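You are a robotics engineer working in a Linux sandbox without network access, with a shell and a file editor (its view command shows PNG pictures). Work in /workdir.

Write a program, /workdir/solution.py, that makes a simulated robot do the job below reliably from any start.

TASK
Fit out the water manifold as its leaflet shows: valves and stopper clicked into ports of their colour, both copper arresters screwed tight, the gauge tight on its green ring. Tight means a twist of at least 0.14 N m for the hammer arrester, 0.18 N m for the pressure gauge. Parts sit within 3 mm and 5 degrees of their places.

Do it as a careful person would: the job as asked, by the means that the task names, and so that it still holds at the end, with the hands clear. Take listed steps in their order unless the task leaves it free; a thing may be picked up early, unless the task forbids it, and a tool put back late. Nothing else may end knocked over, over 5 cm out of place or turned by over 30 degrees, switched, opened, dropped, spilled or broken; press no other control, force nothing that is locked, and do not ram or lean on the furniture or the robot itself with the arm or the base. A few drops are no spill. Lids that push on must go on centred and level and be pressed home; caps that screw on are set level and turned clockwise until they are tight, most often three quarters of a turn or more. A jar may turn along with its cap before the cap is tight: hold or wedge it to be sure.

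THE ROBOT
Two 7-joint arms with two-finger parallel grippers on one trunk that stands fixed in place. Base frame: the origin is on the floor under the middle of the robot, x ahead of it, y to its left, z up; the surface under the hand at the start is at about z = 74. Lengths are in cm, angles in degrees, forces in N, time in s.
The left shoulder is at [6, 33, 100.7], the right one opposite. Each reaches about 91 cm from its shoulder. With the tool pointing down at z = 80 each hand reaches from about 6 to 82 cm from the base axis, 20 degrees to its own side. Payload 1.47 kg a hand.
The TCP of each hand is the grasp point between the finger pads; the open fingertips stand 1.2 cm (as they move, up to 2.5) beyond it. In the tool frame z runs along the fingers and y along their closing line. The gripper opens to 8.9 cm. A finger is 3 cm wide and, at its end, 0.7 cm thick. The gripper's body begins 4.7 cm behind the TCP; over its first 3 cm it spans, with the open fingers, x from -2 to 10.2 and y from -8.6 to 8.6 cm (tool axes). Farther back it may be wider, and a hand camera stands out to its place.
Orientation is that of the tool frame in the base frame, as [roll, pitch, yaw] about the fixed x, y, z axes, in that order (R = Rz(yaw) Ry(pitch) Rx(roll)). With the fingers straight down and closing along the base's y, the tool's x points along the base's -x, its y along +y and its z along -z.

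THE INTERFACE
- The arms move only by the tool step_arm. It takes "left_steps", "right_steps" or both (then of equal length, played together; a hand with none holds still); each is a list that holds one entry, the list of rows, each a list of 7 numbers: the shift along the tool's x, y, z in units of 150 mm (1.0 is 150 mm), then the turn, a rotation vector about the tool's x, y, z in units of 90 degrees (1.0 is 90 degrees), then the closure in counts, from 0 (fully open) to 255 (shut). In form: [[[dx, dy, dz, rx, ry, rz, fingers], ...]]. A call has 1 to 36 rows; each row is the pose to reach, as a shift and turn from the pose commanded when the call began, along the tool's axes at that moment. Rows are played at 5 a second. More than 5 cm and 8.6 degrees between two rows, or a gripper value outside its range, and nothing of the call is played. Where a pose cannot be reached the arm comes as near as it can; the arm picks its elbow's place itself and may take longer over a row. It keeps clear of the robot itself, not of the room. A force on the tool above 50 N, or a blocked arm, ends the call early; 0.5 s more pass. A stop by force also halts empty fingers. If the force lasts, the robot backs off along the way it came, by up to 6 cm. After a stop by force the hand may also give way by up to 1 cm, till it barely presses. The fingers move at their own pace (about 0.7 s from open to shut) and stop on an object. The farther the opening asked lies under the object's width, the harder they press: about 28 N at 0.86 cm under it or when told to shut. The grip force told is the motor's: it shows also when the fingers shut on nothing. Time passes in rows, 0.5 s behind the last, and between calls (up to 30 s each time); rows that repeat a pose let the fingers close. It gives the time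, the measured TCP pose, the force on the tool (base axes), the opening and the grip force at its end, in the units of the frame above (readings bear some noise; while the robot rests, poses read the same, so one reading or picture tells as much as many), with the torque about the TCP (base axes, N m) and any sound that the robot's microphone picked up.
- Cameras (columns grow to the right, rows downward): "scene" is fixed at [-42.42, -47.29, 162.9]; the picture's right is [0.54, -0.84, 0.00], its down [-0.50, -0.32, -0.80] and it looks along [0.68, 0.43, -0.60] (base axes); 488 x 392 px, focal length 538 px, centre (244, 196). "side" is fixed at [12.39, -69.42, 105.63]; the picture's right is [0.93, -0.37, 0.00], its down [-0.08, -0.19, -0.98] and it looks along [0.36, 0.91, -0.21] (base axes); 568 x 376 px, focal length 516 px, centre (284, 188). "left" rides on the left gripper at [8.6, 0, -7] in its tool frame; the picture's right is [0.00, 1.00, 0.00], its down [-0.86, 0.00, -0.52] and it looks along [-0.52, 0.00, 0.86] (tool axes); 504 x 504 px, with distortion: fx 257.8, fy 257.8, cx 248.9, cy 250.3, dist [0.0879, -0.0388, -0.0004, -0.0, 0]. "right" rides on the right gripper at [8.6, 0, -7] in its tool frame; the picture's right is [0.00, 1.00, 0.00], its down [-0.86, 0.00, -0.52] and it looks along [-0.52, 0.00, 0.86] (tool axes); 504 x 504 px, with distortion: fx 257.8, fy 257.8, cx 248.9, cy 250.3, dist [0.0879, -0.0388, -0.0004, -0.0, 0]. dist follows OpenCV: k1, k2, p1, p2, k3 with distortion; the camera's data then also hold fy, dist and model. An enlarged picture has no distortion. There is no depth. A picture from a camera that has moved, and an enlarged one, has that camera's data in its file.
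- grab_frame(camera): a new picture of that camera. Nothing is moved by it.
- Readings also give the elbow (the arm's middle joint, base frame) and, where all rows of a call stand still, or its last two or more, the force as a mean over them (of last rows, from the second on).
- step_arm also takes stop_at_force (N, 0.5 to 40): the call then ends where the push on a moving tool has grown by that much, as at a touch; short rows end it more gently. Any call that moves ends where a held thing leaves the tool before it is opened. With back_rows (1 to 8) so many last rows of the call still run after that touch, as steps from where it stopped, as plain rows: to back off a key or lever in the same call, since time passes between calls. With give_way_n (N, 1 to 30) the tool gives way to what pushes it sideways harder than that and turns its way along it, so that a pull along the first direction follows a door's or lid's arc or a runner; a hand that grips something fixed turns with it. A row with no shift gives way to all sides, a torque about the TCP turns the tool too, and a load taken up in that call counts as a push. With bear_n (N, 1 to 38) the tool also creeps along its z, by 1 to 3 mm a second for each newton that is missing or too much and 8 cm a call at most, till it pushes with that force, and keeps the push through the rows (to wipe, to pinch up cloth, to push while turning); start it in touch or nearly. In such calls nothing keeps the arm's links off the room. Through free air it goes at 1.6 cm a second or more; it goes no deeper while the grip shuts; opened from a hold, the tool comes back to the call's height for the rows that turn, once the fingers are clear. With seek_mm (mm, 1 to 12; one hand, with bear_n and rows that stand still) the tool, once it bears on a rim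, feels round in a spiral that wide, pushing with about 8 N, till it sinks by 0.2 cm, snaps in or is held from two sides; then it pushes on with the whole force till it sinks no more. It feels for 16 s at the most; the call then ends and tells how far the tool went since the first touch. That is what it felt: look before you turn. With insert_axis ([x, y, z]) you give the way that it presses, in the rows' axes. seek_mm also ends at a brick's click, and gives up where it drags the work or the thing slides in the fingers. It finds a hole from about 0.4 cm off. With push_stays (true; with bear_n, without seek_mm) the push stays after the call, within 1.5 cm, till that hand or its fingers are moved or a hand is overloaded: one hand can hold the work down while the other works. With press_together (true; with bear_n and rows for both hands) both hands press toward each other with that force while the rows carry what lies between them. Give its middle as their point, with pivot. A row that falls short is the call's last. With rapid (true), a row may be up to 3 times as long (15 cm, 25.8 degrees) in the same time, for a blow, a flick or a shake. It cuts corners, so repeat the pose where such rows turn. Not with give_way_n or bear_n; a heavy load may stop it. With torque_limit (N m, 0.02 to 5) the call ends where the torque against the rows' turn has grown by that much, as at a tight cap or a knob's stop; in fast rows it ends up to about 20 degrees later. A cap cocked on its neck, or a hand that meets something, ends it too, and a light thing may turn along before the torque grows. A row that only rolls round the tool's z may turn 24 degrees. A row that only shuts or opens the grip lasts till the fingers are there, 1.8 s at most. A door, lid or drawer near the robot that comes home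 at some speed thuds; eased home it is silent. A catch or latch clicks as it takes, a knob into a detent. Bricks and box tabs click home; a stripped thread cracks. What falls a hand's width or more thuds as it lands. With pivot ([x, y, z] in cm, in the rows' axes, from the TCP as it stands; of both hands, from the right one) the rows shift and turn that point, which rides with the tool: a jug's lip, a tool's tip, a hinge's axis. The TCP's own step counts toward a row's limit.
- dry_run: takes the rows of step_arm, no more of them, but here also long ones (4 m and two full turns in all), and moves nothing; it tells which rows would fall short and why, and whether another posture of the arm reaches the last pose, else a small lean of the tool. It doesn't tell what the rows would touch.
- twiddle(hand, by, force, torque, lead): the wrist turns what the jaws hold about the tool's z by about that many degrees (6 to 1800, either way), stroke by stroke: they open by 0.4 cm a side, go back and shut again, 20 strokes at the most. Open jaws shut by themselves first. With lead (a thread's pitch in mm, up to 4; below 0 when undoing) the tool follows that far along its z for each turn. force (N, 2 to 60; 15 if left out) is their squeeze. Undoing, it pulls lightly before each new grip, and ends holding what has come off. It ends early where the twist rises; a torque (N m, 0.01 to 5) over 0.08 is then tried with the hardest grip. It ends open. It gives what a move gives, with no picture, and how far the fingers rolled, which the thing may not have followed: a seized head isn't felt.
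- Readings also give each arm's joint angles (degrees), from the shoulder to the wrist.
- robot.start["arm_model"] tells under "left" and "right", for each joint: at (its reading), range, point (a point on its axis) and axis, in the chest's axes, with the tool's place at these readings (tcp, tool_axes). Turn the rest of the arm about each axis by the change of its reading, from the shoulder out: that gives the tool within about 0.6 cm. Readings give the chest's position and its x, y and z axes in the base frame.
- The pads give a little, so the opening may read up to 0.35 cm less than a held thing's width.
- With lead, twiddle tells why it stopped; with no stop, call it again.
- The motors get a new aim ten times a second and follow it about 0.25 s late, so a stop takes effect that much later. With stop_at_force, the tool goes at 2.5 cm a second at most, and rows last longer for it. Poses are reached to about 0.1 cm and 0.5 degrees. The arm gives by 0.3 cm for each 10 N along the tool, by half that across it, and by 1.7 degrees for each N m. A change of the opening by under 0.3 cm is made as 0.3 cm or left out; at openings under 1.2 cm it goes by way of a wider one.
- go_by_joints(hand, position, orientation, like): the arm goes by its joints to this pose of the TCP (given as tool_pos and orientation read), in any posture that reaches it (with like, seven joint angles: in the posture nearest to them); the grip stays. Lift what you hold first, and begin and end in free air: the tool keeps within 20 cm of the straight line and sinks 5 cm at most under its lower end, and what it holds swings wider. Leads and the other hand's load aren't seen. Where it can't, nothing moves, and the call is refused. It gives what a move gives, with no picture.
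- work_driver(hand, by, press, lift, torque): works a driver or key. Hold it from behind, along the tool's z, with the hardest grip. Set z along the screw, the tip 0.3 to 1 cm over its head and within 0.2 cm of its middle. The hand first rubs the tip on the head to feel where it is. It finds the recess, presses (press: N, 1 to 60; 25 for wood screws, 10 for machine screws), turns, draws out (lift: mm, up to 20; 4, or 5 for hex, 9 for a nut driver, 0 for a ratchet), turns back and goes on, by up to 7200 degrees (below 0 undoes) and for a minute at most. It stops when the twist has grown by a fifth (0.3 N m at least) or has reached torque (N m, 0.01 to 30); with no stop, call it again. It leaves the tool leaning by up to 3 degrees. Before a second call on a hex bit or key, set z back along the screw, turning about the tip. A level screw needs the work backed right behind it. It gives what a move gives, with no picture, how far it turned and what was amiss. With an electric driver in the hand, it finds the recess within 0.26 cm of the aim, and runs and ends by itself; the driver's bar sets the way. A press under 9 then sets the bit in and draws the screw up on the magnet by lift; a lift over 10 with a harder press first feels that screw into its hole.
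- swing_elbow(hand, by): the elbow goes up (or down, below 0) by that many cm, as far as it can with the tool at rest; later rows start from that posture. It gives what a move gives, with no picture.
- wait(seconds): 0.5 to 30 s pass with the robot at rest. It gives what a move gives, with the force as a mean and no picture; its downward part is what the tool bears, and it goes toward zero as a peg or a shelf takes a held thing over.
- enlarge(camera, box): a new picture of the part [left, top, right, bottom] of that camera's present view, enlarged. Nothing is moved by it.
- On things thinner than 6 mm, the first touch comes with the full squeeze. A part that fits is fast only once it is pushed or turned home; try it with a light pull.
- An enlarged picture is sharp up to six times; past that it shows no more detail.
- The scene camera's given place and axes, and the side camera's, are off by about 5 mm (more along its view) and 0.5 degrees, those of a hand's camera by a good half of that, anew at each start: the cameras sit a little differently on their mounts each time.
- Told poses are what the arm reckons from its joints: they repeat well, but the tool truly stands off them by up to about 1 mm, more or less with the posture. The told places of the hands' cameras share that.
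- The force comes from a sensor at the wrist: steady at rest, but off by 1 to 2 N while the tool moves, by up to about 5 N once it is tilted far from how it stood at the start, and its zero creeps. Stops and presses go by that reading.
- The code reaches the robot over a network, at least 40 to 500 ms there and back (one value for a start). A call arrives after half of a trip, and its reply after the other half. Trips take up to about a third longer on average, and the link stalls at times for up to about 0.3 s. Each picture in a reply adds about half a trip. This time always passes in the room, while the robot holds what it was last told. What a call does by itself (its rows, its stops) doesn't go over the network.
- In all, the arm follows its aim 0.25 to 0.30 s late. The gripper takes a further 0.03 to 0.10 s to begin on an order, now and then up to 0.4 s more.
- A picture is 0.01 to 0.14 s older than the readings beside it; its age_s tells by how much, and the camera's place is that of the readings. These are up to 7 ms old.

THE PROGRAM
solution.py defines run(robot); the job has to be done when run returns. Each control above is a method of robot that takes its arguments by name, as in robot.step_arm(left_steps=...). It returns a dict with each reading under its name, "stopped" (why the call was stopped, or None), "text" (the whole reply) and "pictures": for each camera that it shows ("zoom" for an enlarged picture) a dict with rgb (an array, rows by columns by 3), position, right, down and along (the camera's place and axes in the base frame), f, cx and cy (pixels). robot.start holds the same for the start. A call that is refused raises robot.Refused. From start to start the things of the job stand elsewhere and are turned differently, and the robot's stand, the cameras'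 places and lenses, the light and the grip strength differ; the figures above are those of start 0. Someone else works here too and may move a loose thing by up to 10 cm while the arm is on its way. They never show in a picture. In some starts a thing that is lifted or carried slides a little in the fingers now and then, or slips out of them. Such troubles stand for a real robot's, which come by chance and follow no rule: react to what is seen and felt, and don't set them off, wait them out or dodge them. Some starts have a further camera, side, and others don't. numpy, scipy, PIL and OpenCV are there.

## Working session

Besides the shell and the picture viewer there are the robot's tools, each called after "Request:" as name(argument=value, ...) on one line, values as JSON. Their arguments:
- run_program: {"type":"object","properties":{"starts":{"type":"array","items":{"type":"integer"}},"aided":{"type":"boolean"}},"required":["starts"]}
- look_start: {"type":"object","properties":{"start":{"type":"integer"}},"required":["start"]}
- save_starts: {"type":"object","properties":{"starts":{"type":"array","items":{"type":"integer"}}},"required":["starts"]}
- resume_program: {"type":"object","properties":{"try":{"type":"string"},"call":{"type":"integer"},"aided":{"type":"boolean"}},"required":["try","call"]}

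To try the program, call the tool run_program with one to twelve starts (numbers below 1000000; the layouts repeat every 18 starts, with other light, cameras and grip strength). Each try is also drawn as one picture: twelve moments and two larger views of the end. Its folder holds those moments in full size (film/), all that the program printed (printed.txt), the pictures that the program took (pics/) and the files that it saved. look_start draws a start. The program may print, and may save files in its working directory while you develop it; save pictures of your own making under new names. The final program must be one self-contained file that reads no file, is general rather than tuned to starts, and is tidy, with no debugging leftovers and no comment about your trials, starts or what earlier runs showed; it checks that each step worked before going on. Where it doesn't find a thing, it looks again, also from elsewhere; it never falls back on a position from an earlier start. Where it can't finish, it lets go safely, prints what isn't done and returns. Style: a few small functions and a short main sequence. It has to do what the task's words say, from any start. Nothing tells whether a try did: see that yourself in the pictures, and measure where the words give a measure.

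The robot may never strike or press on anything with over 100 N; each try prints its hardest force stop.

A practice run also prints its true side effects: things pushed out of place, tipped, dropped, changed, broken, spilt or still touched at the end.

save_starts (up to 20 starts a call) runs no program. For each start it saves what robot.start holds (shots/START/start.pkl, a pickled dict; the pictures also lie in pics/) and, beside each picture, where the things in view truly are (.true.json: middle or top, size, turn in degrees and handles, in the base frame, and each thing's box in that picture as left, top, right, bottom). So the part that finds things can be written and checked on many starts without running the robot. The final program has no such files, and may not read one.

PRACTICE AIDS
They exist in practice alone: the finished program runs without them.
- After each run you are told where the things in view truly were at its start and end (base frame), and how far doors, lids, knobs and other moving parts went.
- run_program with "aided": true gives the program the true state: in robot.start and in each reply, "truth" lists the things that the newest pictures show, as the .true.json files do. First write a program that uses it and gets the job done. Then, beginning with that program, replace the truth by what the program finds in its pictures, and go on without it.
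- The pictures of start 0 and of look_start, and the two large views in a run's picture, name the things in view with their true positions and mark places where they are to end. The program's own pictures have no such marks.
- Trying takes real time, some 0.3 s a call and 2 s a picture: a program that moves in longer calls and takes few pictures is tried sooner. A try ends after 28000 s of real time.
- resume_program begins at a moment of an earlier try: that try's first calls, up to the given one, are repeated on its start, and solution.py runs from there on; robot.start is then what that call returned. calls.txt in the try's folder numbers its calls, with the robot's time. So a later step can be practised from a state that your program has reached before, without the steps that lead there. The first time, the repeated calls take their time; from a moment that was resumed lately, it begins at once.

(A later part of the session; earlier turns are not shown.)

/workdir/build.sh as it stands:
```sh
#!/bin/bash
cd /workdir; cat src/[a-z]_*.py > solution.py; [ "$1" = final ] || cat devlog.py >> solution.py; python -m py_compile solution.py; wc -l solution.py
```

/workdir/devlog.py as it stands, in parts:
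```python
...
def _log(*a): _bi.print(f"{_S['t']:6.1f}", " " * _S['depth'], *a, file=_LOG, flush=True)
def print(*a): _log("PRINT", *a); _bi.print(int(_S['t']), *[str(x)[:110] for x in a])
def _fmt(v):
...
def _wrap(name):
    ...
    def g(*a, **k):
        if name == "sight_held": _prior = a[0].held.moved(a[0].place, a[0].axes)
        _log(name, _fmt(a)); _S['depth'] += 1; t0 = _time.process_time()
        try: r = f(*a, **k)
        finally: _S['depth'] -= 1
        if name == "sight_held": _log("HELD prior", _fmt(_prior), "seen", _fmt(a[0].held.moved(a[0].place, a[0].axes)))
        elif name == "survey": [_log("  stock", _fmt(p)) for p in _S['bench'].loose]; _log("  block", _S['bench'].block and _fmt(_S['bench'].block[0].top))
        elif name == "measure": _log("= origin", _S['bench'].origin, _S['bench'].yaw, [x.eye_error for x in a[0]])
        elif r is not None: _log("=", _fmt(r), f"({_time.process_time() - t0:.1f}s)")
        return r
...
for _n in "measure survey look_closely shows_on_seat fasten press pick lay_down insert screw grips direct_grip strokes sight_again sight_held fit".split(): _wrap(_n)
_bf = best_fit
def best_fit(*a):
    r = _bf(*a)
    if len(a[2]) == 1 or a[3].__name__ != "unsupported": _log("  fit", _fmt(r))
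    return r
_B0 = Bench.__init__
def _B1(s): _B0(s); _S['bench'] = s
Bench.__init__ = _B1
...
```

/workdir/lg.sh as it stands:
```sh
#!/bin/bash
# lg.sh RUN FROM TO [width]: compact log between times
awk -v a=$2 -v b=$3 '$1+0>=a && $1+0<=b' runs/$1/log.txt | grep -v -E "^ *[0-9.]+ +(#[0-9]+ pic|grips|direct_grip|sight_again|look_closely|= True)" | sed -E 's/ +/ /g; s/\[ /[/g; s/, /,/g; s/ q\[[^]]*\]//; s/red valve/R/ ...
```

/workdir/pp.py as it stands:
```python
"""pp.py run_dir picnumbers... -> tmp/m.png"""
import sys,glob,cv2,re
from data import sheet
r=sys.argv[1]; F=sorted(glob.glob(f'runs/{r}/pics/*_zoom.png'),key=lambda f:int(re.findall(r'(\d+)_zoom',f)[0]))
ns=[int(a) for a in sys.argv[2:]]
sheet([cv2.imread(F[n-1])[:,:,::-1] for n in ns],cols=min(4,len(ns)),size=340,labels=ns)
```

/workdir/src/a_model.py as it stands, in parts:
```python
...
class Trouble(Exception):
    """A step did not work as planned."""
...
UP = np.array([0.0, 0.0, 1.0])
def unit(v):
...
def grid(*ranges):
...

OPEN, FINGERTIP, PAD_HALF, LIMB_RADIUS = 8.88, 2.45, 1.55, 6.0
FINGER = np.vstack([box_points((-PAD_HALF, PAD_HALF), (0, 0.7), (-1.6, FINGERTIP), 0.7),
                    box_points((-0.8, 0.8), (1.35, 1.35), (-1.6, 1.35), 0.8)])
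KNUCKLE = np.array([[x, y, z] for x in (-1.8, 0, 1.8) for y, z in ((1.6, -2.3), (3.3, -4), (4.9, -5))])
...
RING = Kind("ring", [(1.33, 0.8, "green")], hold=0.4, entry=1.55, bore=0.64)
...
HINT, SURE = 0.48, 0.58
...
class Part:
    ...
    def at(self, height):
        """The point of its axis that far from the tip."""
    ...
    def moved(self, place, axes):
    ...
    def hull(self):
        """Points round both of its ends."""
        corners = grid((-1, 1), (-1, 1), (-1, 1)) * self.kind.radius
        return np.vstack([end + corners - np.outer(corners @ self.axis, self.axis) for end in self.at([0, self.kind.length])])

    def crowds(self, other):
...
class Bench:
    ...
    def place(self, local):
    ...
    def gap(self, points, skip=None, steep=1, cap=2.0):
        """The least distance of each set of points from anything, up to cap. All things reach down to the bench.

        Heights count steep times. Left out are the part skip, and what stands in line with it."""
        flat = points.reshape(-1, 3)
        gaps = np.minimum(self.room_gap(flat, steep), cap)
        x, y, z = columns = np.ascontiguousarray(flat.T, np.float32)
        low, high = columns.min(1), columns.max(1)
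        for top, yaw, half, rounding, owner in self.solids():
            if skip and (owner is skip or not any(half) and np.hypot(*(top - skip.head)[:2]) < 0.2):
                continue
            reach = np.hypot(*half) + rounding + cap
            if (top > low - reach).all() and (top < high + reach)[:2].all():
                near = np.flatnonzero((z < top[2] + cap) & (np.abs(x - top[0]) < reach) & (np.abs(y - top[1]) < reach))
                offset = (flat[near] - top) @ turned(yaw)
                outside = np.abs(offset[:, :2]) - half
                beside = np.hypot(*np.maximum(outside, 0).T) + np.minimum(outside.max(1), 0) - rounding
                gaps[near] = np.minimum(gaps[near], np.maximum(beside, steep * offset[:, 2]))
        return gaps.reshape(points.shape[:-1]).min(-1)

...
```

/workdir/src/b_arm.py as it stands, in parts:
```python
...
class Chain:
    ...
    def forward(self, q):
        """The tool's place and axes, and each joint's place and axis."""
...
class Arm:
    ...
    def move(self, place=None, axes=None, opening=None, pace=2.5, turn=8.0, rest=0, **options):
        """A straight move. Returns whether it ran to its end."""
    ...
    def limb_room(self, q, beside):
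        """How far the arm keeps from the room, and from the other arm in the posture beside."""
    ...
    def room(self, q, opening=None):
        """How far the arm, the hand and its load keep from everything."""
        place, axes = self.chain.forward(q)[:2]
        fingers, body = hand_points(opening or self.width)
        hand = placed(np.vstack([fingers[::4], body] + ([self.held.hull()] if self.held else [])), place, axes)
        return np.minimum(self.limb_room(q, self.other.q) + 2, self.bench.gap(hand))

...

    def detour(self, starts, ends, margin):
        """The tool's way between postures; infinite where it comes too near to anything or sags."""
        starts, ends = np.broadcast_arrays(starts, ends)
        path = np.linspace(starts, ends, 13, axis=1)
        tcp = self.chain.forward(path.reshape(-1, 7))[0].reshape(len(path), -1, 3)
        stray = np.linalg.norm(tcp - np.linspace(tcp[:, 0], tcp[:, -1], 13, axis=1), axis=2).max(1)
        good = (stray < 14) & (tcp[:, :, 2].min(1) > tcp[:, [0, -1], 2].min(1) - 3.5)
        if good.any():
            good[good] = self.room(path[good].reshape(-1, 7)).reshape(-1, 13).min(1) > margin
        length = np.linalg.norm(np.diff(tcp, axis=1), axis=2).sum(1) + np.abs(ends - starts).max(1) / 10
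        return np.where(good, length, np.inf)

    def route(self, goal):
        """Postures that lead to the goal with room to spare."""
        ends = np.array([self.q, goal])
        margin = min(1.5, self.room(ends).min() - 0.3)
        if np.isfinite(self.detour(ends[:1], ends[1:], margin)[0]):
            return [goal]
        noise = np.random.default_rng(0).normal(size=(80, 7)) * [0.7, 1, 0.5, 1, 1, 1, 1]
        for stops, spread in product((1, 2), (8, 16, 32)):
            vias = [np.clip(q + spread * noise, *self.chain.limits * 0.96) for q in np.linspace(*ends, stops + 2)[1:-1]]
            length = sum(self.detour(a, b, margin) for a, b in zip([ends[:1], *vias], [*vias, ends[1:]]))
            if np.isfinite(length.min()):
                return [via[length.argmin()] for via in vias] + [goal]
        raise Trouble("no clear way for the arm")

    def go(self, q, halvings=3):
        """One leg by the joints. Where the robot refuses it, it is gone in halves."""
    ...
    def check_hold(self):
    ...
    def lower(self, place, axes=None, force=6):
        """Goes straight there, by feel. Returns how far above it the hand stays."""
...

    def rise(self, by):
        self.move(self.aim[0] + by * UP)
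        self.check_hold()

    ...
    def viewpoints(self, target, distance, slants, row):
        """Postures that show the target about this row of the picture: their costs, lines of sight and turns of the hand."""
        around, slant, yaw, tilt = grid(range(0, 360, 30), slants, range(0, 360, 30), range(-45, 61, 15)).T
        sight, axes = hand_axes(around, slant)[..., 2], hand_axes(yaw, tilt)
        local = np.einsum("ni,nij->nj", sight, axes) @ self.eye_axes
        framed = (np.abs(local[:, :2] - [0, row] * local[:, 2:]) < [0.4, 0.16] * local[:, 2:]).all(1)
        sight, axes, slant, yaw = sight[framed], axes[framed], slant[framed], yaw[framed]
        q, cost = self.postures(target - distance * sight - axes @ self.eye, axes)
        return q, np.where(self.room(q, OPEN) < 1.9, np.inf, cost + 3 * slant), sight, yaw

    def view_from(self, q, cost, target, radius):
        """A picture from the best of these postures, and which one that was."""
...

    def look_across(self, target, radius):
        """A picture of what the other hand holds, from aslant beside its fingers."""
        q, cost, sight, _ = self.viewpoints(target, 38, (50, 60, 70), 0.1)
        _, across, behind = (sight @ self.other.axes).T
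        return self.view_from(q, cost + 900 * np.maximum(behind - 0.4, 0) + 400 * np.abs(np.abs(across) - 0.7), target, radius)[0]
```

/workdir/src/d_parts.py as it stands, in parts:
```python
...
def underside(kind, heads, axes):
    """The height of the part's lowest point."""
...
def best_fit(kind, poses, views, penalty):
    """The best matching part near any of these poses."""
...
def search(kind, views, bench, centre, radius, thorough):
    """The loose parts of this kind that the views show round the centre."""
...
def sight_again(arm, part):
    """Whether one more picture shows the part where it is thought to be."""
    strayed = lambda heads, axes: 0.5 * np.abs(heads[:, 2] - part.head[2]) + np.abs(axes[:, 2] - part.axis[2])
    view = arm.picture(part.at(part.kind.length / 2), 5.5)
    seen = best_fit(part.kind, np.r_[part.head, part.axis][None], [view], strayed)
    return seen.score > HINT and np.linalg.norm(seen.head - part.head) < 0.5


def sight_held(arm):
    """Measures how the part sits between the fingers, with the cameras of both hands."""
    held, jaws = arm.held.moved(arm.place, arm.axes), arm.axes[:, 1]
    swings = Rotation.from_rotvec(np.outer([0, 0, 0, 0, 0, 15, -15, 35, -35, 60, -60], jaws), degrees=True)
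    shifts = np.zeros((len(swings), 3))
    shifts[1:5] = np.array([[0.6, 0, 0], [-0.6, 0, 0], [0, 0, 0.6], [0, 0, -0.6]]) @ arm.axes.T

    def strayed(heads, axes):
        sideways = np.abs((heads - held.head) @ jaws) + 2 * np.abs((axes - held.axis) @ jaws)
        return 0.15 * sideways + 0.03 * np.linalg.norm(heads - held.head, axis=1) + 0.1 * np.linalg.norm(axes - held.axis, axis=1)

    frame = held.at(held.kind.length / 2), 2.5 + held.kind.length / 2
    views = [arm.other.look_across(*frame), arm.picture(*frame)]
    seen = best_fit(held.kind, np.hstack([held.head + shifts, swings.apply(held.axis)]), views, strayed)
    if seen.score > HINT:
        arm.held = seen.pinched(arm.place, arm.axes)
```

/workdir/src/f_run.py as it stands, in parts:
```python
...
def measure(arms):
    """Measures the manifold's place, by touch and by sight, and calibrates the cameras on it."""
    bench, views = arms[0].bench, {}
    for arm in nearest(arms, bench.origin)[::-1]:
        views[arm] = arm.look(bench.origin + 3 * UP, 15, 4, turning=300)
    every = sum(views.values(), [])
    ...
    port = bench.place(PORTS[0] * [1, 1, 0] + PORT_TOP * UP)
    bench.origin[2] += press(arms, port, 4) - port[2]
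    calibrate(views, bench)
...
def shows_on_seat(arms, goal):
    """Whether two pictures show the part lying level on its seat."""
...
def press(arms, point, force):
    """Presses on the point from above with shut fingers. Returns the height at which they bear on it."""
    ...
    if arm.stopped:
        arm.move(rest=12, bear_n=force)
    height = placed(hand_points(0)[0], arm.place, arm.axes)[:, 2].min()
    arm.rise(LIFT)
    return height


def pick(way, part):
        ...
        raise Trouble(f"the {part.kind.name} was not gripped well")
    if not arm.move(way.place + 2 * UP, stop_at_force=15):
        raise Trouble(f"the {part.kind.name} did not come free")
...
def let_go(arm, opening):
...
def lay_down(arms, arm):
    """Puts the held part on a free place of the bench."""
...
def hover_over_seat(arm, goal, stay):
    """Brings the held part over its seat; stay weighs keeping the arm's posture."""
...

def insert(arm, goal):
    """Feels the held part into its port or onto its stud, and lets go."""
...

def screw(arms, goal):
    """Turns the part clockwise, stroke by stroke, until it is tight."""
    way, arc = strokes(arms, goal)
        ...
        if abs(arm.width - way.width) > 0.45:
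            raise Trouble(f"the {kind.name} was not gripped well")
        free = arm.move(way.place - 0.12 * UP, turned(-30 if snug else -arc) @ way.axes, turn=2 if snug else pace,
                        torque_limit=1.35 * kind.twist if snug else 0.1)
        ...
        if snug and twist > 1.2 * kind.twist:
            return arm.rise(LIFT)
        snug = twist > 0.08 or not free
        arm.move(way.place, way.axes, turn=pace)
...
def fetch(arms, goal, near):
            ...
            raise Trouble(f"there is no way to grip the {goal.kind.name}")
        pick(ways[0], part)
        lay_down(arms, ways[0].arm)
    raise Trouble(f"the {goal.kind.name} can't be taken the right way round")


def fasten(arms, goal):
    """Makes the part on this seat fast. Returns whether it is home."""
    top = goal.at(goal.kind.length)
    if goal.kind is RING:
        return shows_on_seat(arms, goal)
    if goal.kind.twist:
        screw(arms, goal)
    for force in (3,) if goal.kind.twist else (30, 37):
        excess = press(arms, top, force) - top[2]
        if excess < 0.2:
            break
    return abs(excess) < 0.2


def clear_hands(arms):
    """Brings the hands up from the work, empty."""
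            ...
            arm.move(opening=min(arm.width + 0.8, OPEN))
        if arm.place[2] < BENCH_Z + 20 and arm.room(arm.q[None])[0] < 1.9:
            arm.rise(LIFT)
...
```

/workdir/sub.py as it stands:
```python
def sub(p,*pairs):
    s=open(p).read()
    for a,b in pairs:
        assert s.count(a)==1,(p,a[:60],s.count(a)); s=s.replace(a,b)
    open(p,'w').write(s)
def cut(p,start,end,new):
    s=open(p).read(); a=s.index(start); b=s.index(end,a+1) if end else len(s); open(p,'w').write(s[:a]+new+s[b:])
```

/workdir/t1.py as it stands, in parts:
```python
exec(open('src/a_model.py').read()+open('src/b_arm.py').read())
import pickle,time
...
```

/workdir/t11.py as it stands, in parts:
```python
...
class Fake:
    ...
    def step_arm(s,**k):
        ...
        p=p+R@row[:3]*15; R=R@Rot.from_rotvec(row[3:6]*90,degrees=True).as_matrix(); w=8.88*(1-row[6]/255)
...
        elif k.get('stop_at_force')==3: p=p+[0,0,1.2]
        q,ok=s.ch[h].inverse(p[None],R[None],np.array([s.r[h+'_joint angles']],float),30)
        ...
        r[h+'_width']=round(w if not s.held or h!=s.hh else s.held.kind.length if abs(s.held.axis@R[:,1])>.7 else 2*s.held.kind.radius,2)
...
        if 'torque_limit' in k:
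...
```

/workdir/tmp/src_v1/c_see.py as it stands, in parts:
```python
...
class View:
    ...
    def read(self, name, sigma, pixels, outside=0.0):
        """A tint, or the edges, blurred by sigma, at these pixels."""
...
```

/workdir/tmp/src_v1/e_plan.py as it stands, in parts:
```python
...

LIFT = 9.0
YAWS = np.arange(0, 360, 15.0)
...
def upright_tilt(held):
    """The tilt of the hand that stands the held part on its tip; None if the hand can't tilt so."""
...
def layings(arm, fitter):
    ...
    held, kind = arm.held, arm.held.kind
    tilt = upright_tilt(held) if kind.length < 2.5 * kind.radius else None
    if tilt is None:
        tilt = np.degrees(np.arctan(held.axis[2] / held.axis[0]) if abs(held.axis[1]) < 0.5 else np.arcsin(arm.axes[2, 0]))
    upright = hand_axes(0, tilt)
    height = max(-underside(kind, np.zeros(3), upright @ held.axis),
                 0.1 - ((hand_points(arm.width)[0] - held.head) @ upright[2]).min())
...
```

```bash
cd /workdir; ./lg.sh 020_start23 893 922 175 | grep -v -E "go_b|^[0-9.]+ = \[" | tail -9; echo; grep -B2 "not where" runs/020_start24/log.txt | grep fit | sed -E 's/ +/ /g' | cut -c1-150; echo; ./lg.sh 020_start24 345 372 165 | grep -v go_b | tail -9; echo; ./lg.sh 020_start24 730 741 165 | tail -7; echo;  ./lg.sh 020_start23 845 880 150 | grep -E "torque|press|=" | tail -9
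```

```text
 908.4 = [24]<left c8 [-5.24 28.9 3.02] yaw-75 tilt-10 w2.5/3.9> (0.3s)
 908.4 = <left c31 [-5.16 28.6 3.13] yaw105 tilt45 w2.5/3.9> (0.3s)
 908.4 pick <left c31 [-5.16 28.6 3.13] yaw105 tilt45 w2.5/3.9> <arrester [-5.46 29.68 1.39] [0.26 -0.96 0.02] 0.84 err[0.03 -0.06 0.07] tilt89/90>
 912.0 #472 step l [-12.13 25.69 17.04] [-179.9,-0.1,89.9] w3.87 F[-0.6,-0.1,0.6] T0.02 
 913.8 fit <arrester [-5.4 29.69 1.38] [0.26 -0.96 0.06] 0.75 err[0.1 -0.06 0.03] tilt86/90>
 918.2 #475 step l [-5.12 28.58 3.12] [179.9,-44.9,105.6] w3.87 F[-0.5,-0.2,-1.0] T0.0 saf6 
 919.2 #476 step l [-5.11 28.57 3.13] [179.9,-44.9,105.6] w2.48 F[-0.3,-0.5,-0.9] T-0.02 
 921.1 #477 step l [-5.15 28.57 5.29] [179.9,-44.9,105.6] w0.0 F[-0.4,-0.3,-0.6] T-0.02 saf15 stopped in row 1 (left hand): the held thing left the tool 
 921.1 PRINT arrester,attempt 1: the arrester did not come free

1002.9 fit <arrester [-10.53 2.86 1.25] [-0.04 -1. -0.01] 0.62 err[-0.73 0.01 -0.14] tilt90/90>
1158.2 fit <gauge [ -4.32 -24.27 3.36] [ 0.36 -0.01 0.93] 0.75 err[-1.02 -0.09 -0.03] tilt21/0>
1260.0 fit <gauge [-17.54 -14.19 3.36] [ 0.31 -0.01 0.95] 0.75 err[-1.07 -0.09 -0.06] tilt18/0>

 351.4 #195 step l [1.91 -3.09 10.41] [180.0,43.9,-149.9] w2.63 F[-0.5,0.3,0.0] T-0.04 saf4 
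 357.2 #196 step l [2.32 -2.78 8.67] [179.8,46.0,-149.9] w2.63 F[0.3,1.3,1.1] T-0.05 {'bear_n': 8,'seek_mm': 4} row 2 (left hand): it sank and bears again,or is held
 358.6 #197 step l [2.31 -2.78 15.62] [179.9,46.0,-149.8] w2.63 F[-0.5,0.2,0.2] T-0.04 
 360.6 sight_held left
 364.1 #199 step l [2.93 -3.88 10.36] [-179.9,44.0,-105.1] w2.63 F[-0.2,0.0,-0.4] T-0.01 saf4 
 370.3 #200 step l [2.99 -3.37 8.67] [179.9,46.1,-105.0] w2.63 F[0.3,0.9,0.9] T-0.01 {'bear_n': 8,'seek_mm': 4} row 2 (left hand): it sank and bears again,or is held
 371.6 #201 step l [2.99 -3.32 15.59] [179.9,46.0,-104.9] w2.63 F[-0.1,0.1,-0.7] T0.01 
 371.6 PRINT R,attempt 1: the R did not go in
 371.6 lay_down left

 731.9 #384 go_b l [-17.43 26.96 11.54] [-179.9,0.2,40.5] w6.07 dq2 
 731.9 fit <B [-18.4 27.94 1.43] [-0.65 0.76 0.01] 0.80 err[-0.08 -0.08 -0.09] tilt89/90>
 736.5 #386 step l [-17.46 26.91 2.54] [-180.0,0.1,40.6] w6.07 F[-0.3,-0.1,0.2] T0.01 saf6 
 738.0 #387 step l [-17.47 26.91 2.56] [-180.0,0.1,40.6] w4.62 F[-0.3,0.1,0.0] T0.01 
 739.4 #388 step l [-17.49 26.9 4.56] [-180.0,0.1,40.6] w4.62 F[-0.2,0.1,-0.6] T-0.01 saf15 
 740.8 #389 step l [-17.5 26.91 11.56] [180.0,-0.1,40.6] w0.0 F[0.1,-0.2,-0.2] T0.01 stopped in row 3 (left hand): the held thing left the tool 
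 740.8 PRINT B,attempt 1: the B slipped out of the fingers

 847.1 #431 step l [3.32 -8.11 12.85] [179.9,0.0,-120.3] w2.48 F[-3.1,-0.8,2.3] T0.05 {'torque_limit': 0.1} 
 852.8 #435 step l [3.31 -8.1 12.89] [179.9,-0.2,-120.1] w2.48 F[-3.1,-0.7,3.1] T0.05 {'torque_limit': 0.1} 
 858.4 #439 step l [3.32 -8.13 12.87] [179.9,0.1,-120.1] w2.48 F[-3.8,-0.9,3.0] T0.04 {'torque_limit': 0.1} 
 864.2 #443 step l [3.33 -8.1 12.89] [179.8,0.0,-120.2] w2.48 F[-3.2,-0.4,3.1] T0.05 {'torque_limit': 0.1} 
 869.8 #447 step l [3.32 -8.09 12.85] [179.8,-0.1,-120.1] w2.48 F[-4.4,1.1,3.4] T0.04 {'torque_limit': 0.1} 
 875.9 #451 step l [3.34 -8.07 12.86] [179.8,-0.1,-120.2] w2.43 F[-4.4,1.0,3.3] T0.06 {'torque_limit': 0.1} 
```

```bash
cd /workdir; for t in 344.[0-9] 472.[0-9] 696.[0-9] 1180.[0-9]; do grep -E "^ *$t .*pic" runs/020_start24/log.txt | grep -o "pic[0-9]*" | tr -d 'pic' | tr '\n' ' '; done > tmp/a.txt; cat tmp/a.txt; python pp.py 020_start24 $(cat tmp/a.txt)
```

```text
53 54 63 64 84 85 124 125 
```

View /workdir/tmp/m.png

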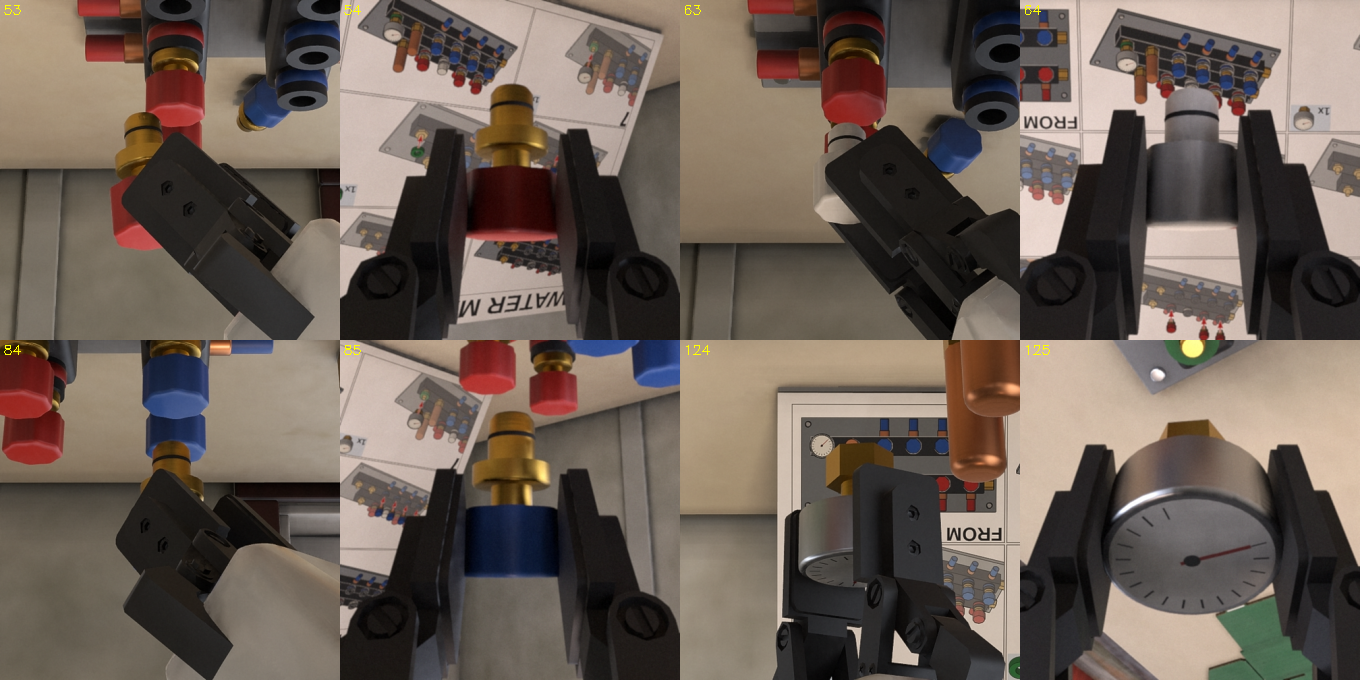

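```bash
cd /workdir; grep -h -B1 HELD runs/020_start*/log.txt | grep " fit " | python -c "
import sys,re
R=[]
for l in sys.stdin:
    m=re.search(r'<(\w+).*\] (-?[\d.]+) err\[(.*?)\] tilt(\d+)/(\d+)',l)
    if m: e=[float(x) for x in m.group(3).split()]; R.append((float(m.group(2)),m.group(1)[:2],round((e[0]**2+e[1]**2)**.5,2),e[2],int(m.group(4))-int(m.group(5))))
print(' | '.join('%.2f %s %.2f %+.2f %d'%r for r in sorted(R) if r[0]<.53))"
```

```text
0.20 st 0.26 -0.24 0 | 0.27 ri 0.06 -0.07 0 | 0.33 ri 0.10 -0.04 -1 | 0.34 ri 0.06 -0.05 0 | 0.35 st 0.12 +0.01 3 | 0.36 ri 0.05 +0.04 1 | 0.36 st 0.06 -0.09 -1 | 0.36 st 0.11 -0.04 -1 | 0.37 bl 0.07 -0.11 1 | 0.38 bl 0.13 -0.06 0 | 0.39 bl 0.10 -0.21 7 | 0.40 ri 0.17 -0.23 1 | 0.41 st 0.16 -0.09 5 | 0.42 bl 0.29 -0.09 1 | 0.43 bl 0.09 -0.03 1 | 0.43 re 0.25 -0.02 0 | 0.44 bl 0.11 -0.00 0 | 0.44 bl 0.44 -0.19 0 | 0.44 ga 0.38 -0.44 1 | 0.45 bl 0.23 -0.01 1 | 0.46 bl 0.07 -0.00 0 | 0.46 bl 0.08 -0.13 -1 | 0.46 ga 0.05 -0.18 0 | 0.46 st 0.01 -0.06 1 | 0.47 bl 0.08 -0.12 0 | 0.47 re 0.36 -0.14 -3 | 0.47 st 0.04 -0.10 -1 | 0.48 bl 0.07 -0.10 1 | 0.48 bl 0.59 +0.02 11 | 0.48 ri 0.17 -0.11 2 | 0.48 st 0.14 -0.15 2 | 0.49 bl 0.13 +0.01 1 | 0.50 bl 0.17 -0.13 0 | 0.50 bl 0.48 -0.01 4 | 0.50 ri 0.05 +0.06 1 | 0.51 ar 0.32 -0.18 1 | 0.51 bl 0.04 -0.01 2 | 0.51 bl 0.38 +0.18 -2 | 0.52 ar 0.07 +0.04 1 | 0.52 ar 0.11 +0.02 -1 | 0.52 bl 0.04 -0.09 2
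```

```bash
cd /workdir; python - <<'E'
from sub import *
sub('src/a_model.py',
('''        """Points round both of its ends."""
        corners = grid((-1, 1), (-1, 1), (-1, 1)) * self.kind.radius
        return np.vstack([end + corners - np.outer(corners @ self.axis, self.axis) for end in self.at([0, self.kind.length])])
''','''        """Points round its ends and its middle."""
        corners = grid((-1, 1), (-1, 1), (-1, 1)) * self.kind.radius
        around = corners - np.outer(corners @ self.axis, self.axis)
        return np.vstack([point + around for point in self.at(np.linspace(0, self.kind.length, 3))])
'''),
("not any(half) and np.hypot(*(top - skip.head)[:2]) < 0.2","max(half) < 0.2 and np.hypot(*(top - skip.head)[:2]) < 0.35"),
('''OPEN, FINGERTIP, PAD_HALF, LIMB_RADIUS = 8.88, 2.45, 1.55, 6.0
''','''OPEN, FINGERTIP, PAD_HALF, LIMB_RADIUS = 8.88, 2.45, 1.55, 6.0
GIVE = np.array([0.012, 0.012, 0.025])  # cm for each N on a hand that points down
'''))
sub('src/b_arm.py',
('''        """How far the arm, the hand and its load keep from everything."""''','''        """How far the hand and its load keep from everything, up to 4; less than 0 if the arm is too near something."""'''),
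("return np.minimum(self.limb_room(q, self.other.q) + 2, self.bench.gap(hand))",
 "return np.minimum(self.limb_room(q, self.other.q) + 4, self.bench.gap(hand, cap=4))"),
("self.room(q, OPEN) < 1.9","self.room(q, OPEN) < 3.9"))
cut('src/b_arm.py','    def detour(','        noise = np','''    def detour(self, starts, ends, margin):
        """The tool's way between postures; infinite where it sags or has less room than margin asks for at its place."""
        starts, ends = np.broadcast_arrays(starts, ends)
        path = np.linspace(starts, ends, 17, axis=1)
        tcp = self.chain.forward(path.reshape(-1, 7))[0].reshape(len(path), -1, 3)
        stray = np.linalg.norm(tcp - np.linspace(tcp[:, 0], tcp[:, -1], 17, axis=1), axis=2).max(1)
        good = (stray < 14) & (tcp[:, :, 2].min(1) > tcp[:, [0, -1], 2].min(1) - 3.5)
        if good.any():
            good[good] = (self.room(path[good].reshape(-1, 7)).reshape(-1, 17) > margin(tcp[good])).all(1)
        length = np.linalg.norm(np.diff(tcp, axis=1), axis=2).sum(1) + np.abs(ends - starts).max(1) / 10
        return np.where(good, length, np.inf)

    def route(self, goal):
        """Postures that lead to the goal, with more room to spare the farther they are from both ends."""
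        ends = np.array([self.q, goal])
        places, room = self.chain.forward(ends)[0], np.minimum(self.room(ends) - 0.3, 2)
        margin = lambda tcp: np.minimum((room + 0.15 * np.linalg.norm(tcp[..., None, :] - places, axis=-1)).min(-1), 3.5)
        if np.isfinite(self.detour(ends[:1], ends[1:], margin)[0]):
            return [goal]
''')
sub('src/b_arm.py',
('''    def rise(self, by):''','''    def bear(self, force):
        """Pushes down harder and harder, up to that force or a click, giving way to side forces that would jam a part."""
        zero = self.force
        for wanted in np.arange(8, force + 1, 4):
            self.move(self.aim[0] + GIVE * (self.force - zero - wanted * UP))
            if "snap" in self.heard:
                break

    def comes_free(self):
        """Lifts the hand a little, by feel. Returns whether nothing held it back."""
        return self.move(self.aim[0] + 2 * UP, stop_at_force=12)

    def rise(self, by):'''))
cut('src/b_arm.py','    def look_across(',None,'''    def look_across(self, target, radius):
        """A picture of what the other hand holds: past its fingers, and across its own camera's line of sight."""
        holder = self.other
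        q, cost, sight, _ = self.viewpoints(target, 38, (30, 45, 60, 75), 0.1)
        sight, points = sight @ holder.axes, (holder.held.hull() + holder.held.head) / 2
        to_finger = (holder.width / 2 + 0.4 + points[:, 1] * np.sign(sight[:, 1:2])) / np.maximum(np.abs(sight[:, 1:2]), 0.01)
        x, _, z = np.moveaxis(points - to_finger[..., None] * sight[:, None], -1, 0)
        shown = ((np.abs(x) > PAD_HALF + 0.4) | (z > FINGERTIP + 0.4)).mean(1) * (sight[:, 2] < 0.5)
        parallax = np.linalg.norm(np.cross(sight, unit(holder.held.head - holder.eye)), axis=1)
        return self.view_from(q, cost / 3 + 800 * (1 - (0.2 + 0.8 * shown) * parallax), target, radius)[0]
''')
sub('src/d_parts.py',
('''    strayed = lambda heads, axes: 0.5 * np.abs(heads[:, 2] - part.head[2]) + np.abs(axes[:, 2] - part.axis[2])
''','''    strayed = lambda heads, axes: 0.6 * np.maximum(np.linalg.norm(np.hstack([heads - part.head, 2 * (axes - part.axis)]), axis=1) - 0.3, 0)
'''),
('''    seen = best_fit(part.kind, np.r_[part.head, part.axis][None], [view], strayed)
    return seen.score > HINT and np.linalg.norm(seen.head - part.head) < 0.5
''','''    return best_fit(part.kind, np.r_[part.head, part.axis][None], [view], strayed).score > HINT
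'''),
('''    if seen.score > HINT:
        arm.held''','''    if seen.score > max(match(held.kind, held.head[None], held.axis[None], views, 0.1)[0] + 0.03, 0.35):
        arm.held'''))
sub('src/e_plan.py',("LIFT = 9.0","LIFT = 10.5"),
('''    tilt = upright_tilt(held) if kind.length < 2.5 * kind.radius else None
    if tilt is None:
        tilt = np.degrees(np.arctan(held.axis[2] / held.axis[0]) if abs(held.axis[1]) < 0.5 else np.arcsin(arm.axes[2, 0]))
''','''    tilt = upright_tilt(held) if kind.length < 2.5 * kind.radius else None
    if tilt is None:
        tilt = np.degrees(np.arctan(held.axis[2] / held.axis[0]) if abs(held.axis[1]) < 0.5 else np.arcsin(arm.axes[2, 0]))
        tilt -= 90 * np.sign(tilt) * (abs(tilt) > 62)
'''),
("height = max(-underside(kind, np.zeros(3), upright @ held.axis),","height = max(-underside(kind, np.zeros(3), upright @ held.axis),"))
sub('src/f_run.py',
('''        arm.move(rest=12, bear_n=force)
''','''        arm.bear(force)
'''),
("if not arm.move(way.place + 2 * UP, stop_at_force=15):","if not arm.comes_free():"),
("press(arms, port, 4)","press(arms, port, 8)"),
("        pick(ways[0], part)\n        lay_down(arms, ways[0].arm)\n",
 "        way = min(ways, key=lambda way: way.cost + 500 * max(abs(way.axes[:, 2] @ part.axis) - 0.75, 0))\n        pick(way, part)\n        lay_down(arms, way.arm)\n"),
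("[None])[0] < 1.9","[None])[0] < 3"))
cut('src/f_run.py','def insert(','def screw(','''def feel_in(arm, way, goal):
    """Lowers the held part onto its seat, and feels for the hole if it stops short. Returns whether it went in."""
    short = arm.lower(way.place, way.axes, force=4)
    if goal.kind.entry - 0.6 < short < goal.kind.entry + 1:
        arm.move(rest=1, bear_n=8, seek_mm=5, insert_axis=(-UP @ way.axes).tolist())
        arm.check_hold()
    tip = arm.held.moved(arm.place, arm.axes).at(0) - goal.at(0)
    return -0.7 < tip[2] < max(goal.kind.entry - 0.5, 0.85) and np.hypot(*tip[:2]) < 0.9


def insert(arm, goal):
    """Sets the held part into its port or onto its stud, and lets go."""
    for _ in range(2):
        hover_over_seat(arm, goal, 0.1)
        with suppress(Trouble):
            sight_held(arm)
        way = hover_over_seat(arm, goal, 1)
        if feel_in(arm, way, goal) or not arm.comes_free():
            return let_go(arm, way.opening)
        arm.bench.failures.append(way)
        arm.rise(LIFT - 3)
    raise Trouble(f"the {goal.kind.name} did not go in")


''')
sub('src/f_run.py',
('''stroke by stroke, until it is tight."""''','''stroke by stroke, until it is tight. Returns False if it isn't there."""'''),
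('''            raise Trouble(f"the {kind.name} was not gripped well")
        free =''','''            return False
        free ='''),
('''            return arm.rise(LIFT)
        snug''','''            arm.rise(LIFT)
            return True
        snug'''))
cut('src/f_run.py','def fasten(','def clear_hands','''def fasten(arms, goal):
    """Makes the part on this seat fast. Returns False if it has to be fetched anew."""
    top = goal.at(goal.kind.length)
    if goal.kind is RING:
        return shows_on_seat(arms, goal)
    if goal.kind.twist and not screw(arms, goal):
        return False
    excess = press(arms, top, 0 if goal.kind.twist else 40) - top[2]
    if goal.kind.twist and excess > 0.25:
        raise Trouble(f"the {goal.kind.name} is not screwed down")
    return abs(excess) < 0.25


''')
sub('devlog.py',('''_log("HELD prior", _fmt(_prior), "seen"''','''_log("HELD prior", _fmt(_prior), "seen"'''),
('''_bf = best_fit
''','''_bf = best_fit
_m = match
def match(*a):
    r = _m(*a)
    if len(r) == 1: _log("  prior score", r, [_m(*a[:3], [v], a[4]) for v in a[3]])
    return r
'''))
sub('t11.py',("if 'seek_mm' in k: p=p-[0,0,s.held.kind.entry]\n        elif k","if k.get('stop_at_force')==4 and s.held and p[2]>79 and abs(s.held.axis[2])>.9: s.held.score=0; s.turn=0\n        if k"),
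("if 'seek_mm' in k: r['stopped']='sank'; s.held.score=0; s.turn=0","if k.get('stop_at_force')==3: pass"))
E
sed -i 's/sc=re.search(r.\\\] (\[\\d.\]+) err.,L\[i-1\])/sc=re.search(r"\\] ([\\d.]+) err",L[i-2]); ps=re.findall(r"[\\d.]+",L[i-1].split("score")[-1])/' held.py
cat > held.py <<'E'
import sys,re,glob
for f in sorted(glob.glob(f'runs/{sys.argv[1]}_start*/log.txt')):
    L=open(f).read().split('\n'); out=[]
    for i,l in enumerate(L):
        if 'HELD' in l and 'score' in L[i-1]:
            m=re.findall(r'<(\w+).*?err\[(.*?)\] tilt(\d+)/(\d+)',l+L[i-2]); sc=re.search(r'\] (-?[\d.]+) err',L[i-2]); ps=re.findall(r"\d\.\d*",L[i-1].split("score")[-1])
            if len(m)<3: continue
            e=[[float(x) for x in k[1].split()] for k in m]; h=[(x[0]**2+x[1]**2)**.5 for x in e]
            s=[x for x in L[i:i+9] if 'seek_mm' in x]
            if max(h)>float(sys.argv[2]): out.append(f"{l.split()[0][:-2]:>4} {m[0][0][:3]} p{h[0]:.2f} f{h[2]:.2f},{e[2][2]:+.2f}{'*' if e[1]!=e[0] else ''} t{m[2][2]}/{m[0][3]} {'/'.join(ps[1:])}>{sc.group(1)}{' seek' if s else ''}")
    print(f[9:-8],' | '.join(out))
E
./build.sh; for n in 19 22; do python t11.py $n; grep -c "go_b" tmp/f$n/log.txt; done
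```

```text
1390 solution.py
684 END fitted 12 pics 71 cpu 32 real 27
147
681 END fitted 12 pics 72 cpu 34 real 26
148
```

```bash
cd /workdir; python - <<'E'
from sub import *
cut('src/b_arm.py','        zero = self.force\n','    def comes_free','''        zero = self.force
        for _ in range(18):
            self.move(self.aim[0] + GIVE * (self.force - zero) - 0.15 * UP)
            if self.force[2] - zero[2] > force or "snap" in self.heard:
                break

''')
sub('src/a_model.py',("GIVE = np.array([0.012, 0.012, 0.025])  # cm for each N on a hand that points down","GIVE = np.array([0.014, 0.014, 0])  # cm for each N of side force"))
sub('src/f_run.py',("press(arms, port, 8)","press(arms, port, 3)"),("0 if goal.kind.twist else 40","3 if goal.kind.twist else 35"))
sub('t11.py',("        if k.get('stop_at_force')==3: pass","        r[h+'_force']=[0,0,r[h+'_force'][2]+40] if abs(row[2]-.01)<.002 else [0,0,0]"))
E
./build.sh; for n in 21; do python t11.py $n; grep -c "go_b" tmp/f$n/log.txt; done
```

```text
1390 solution.py
684 END fitted 12 pics 72 cpu 30 real 22
150
```

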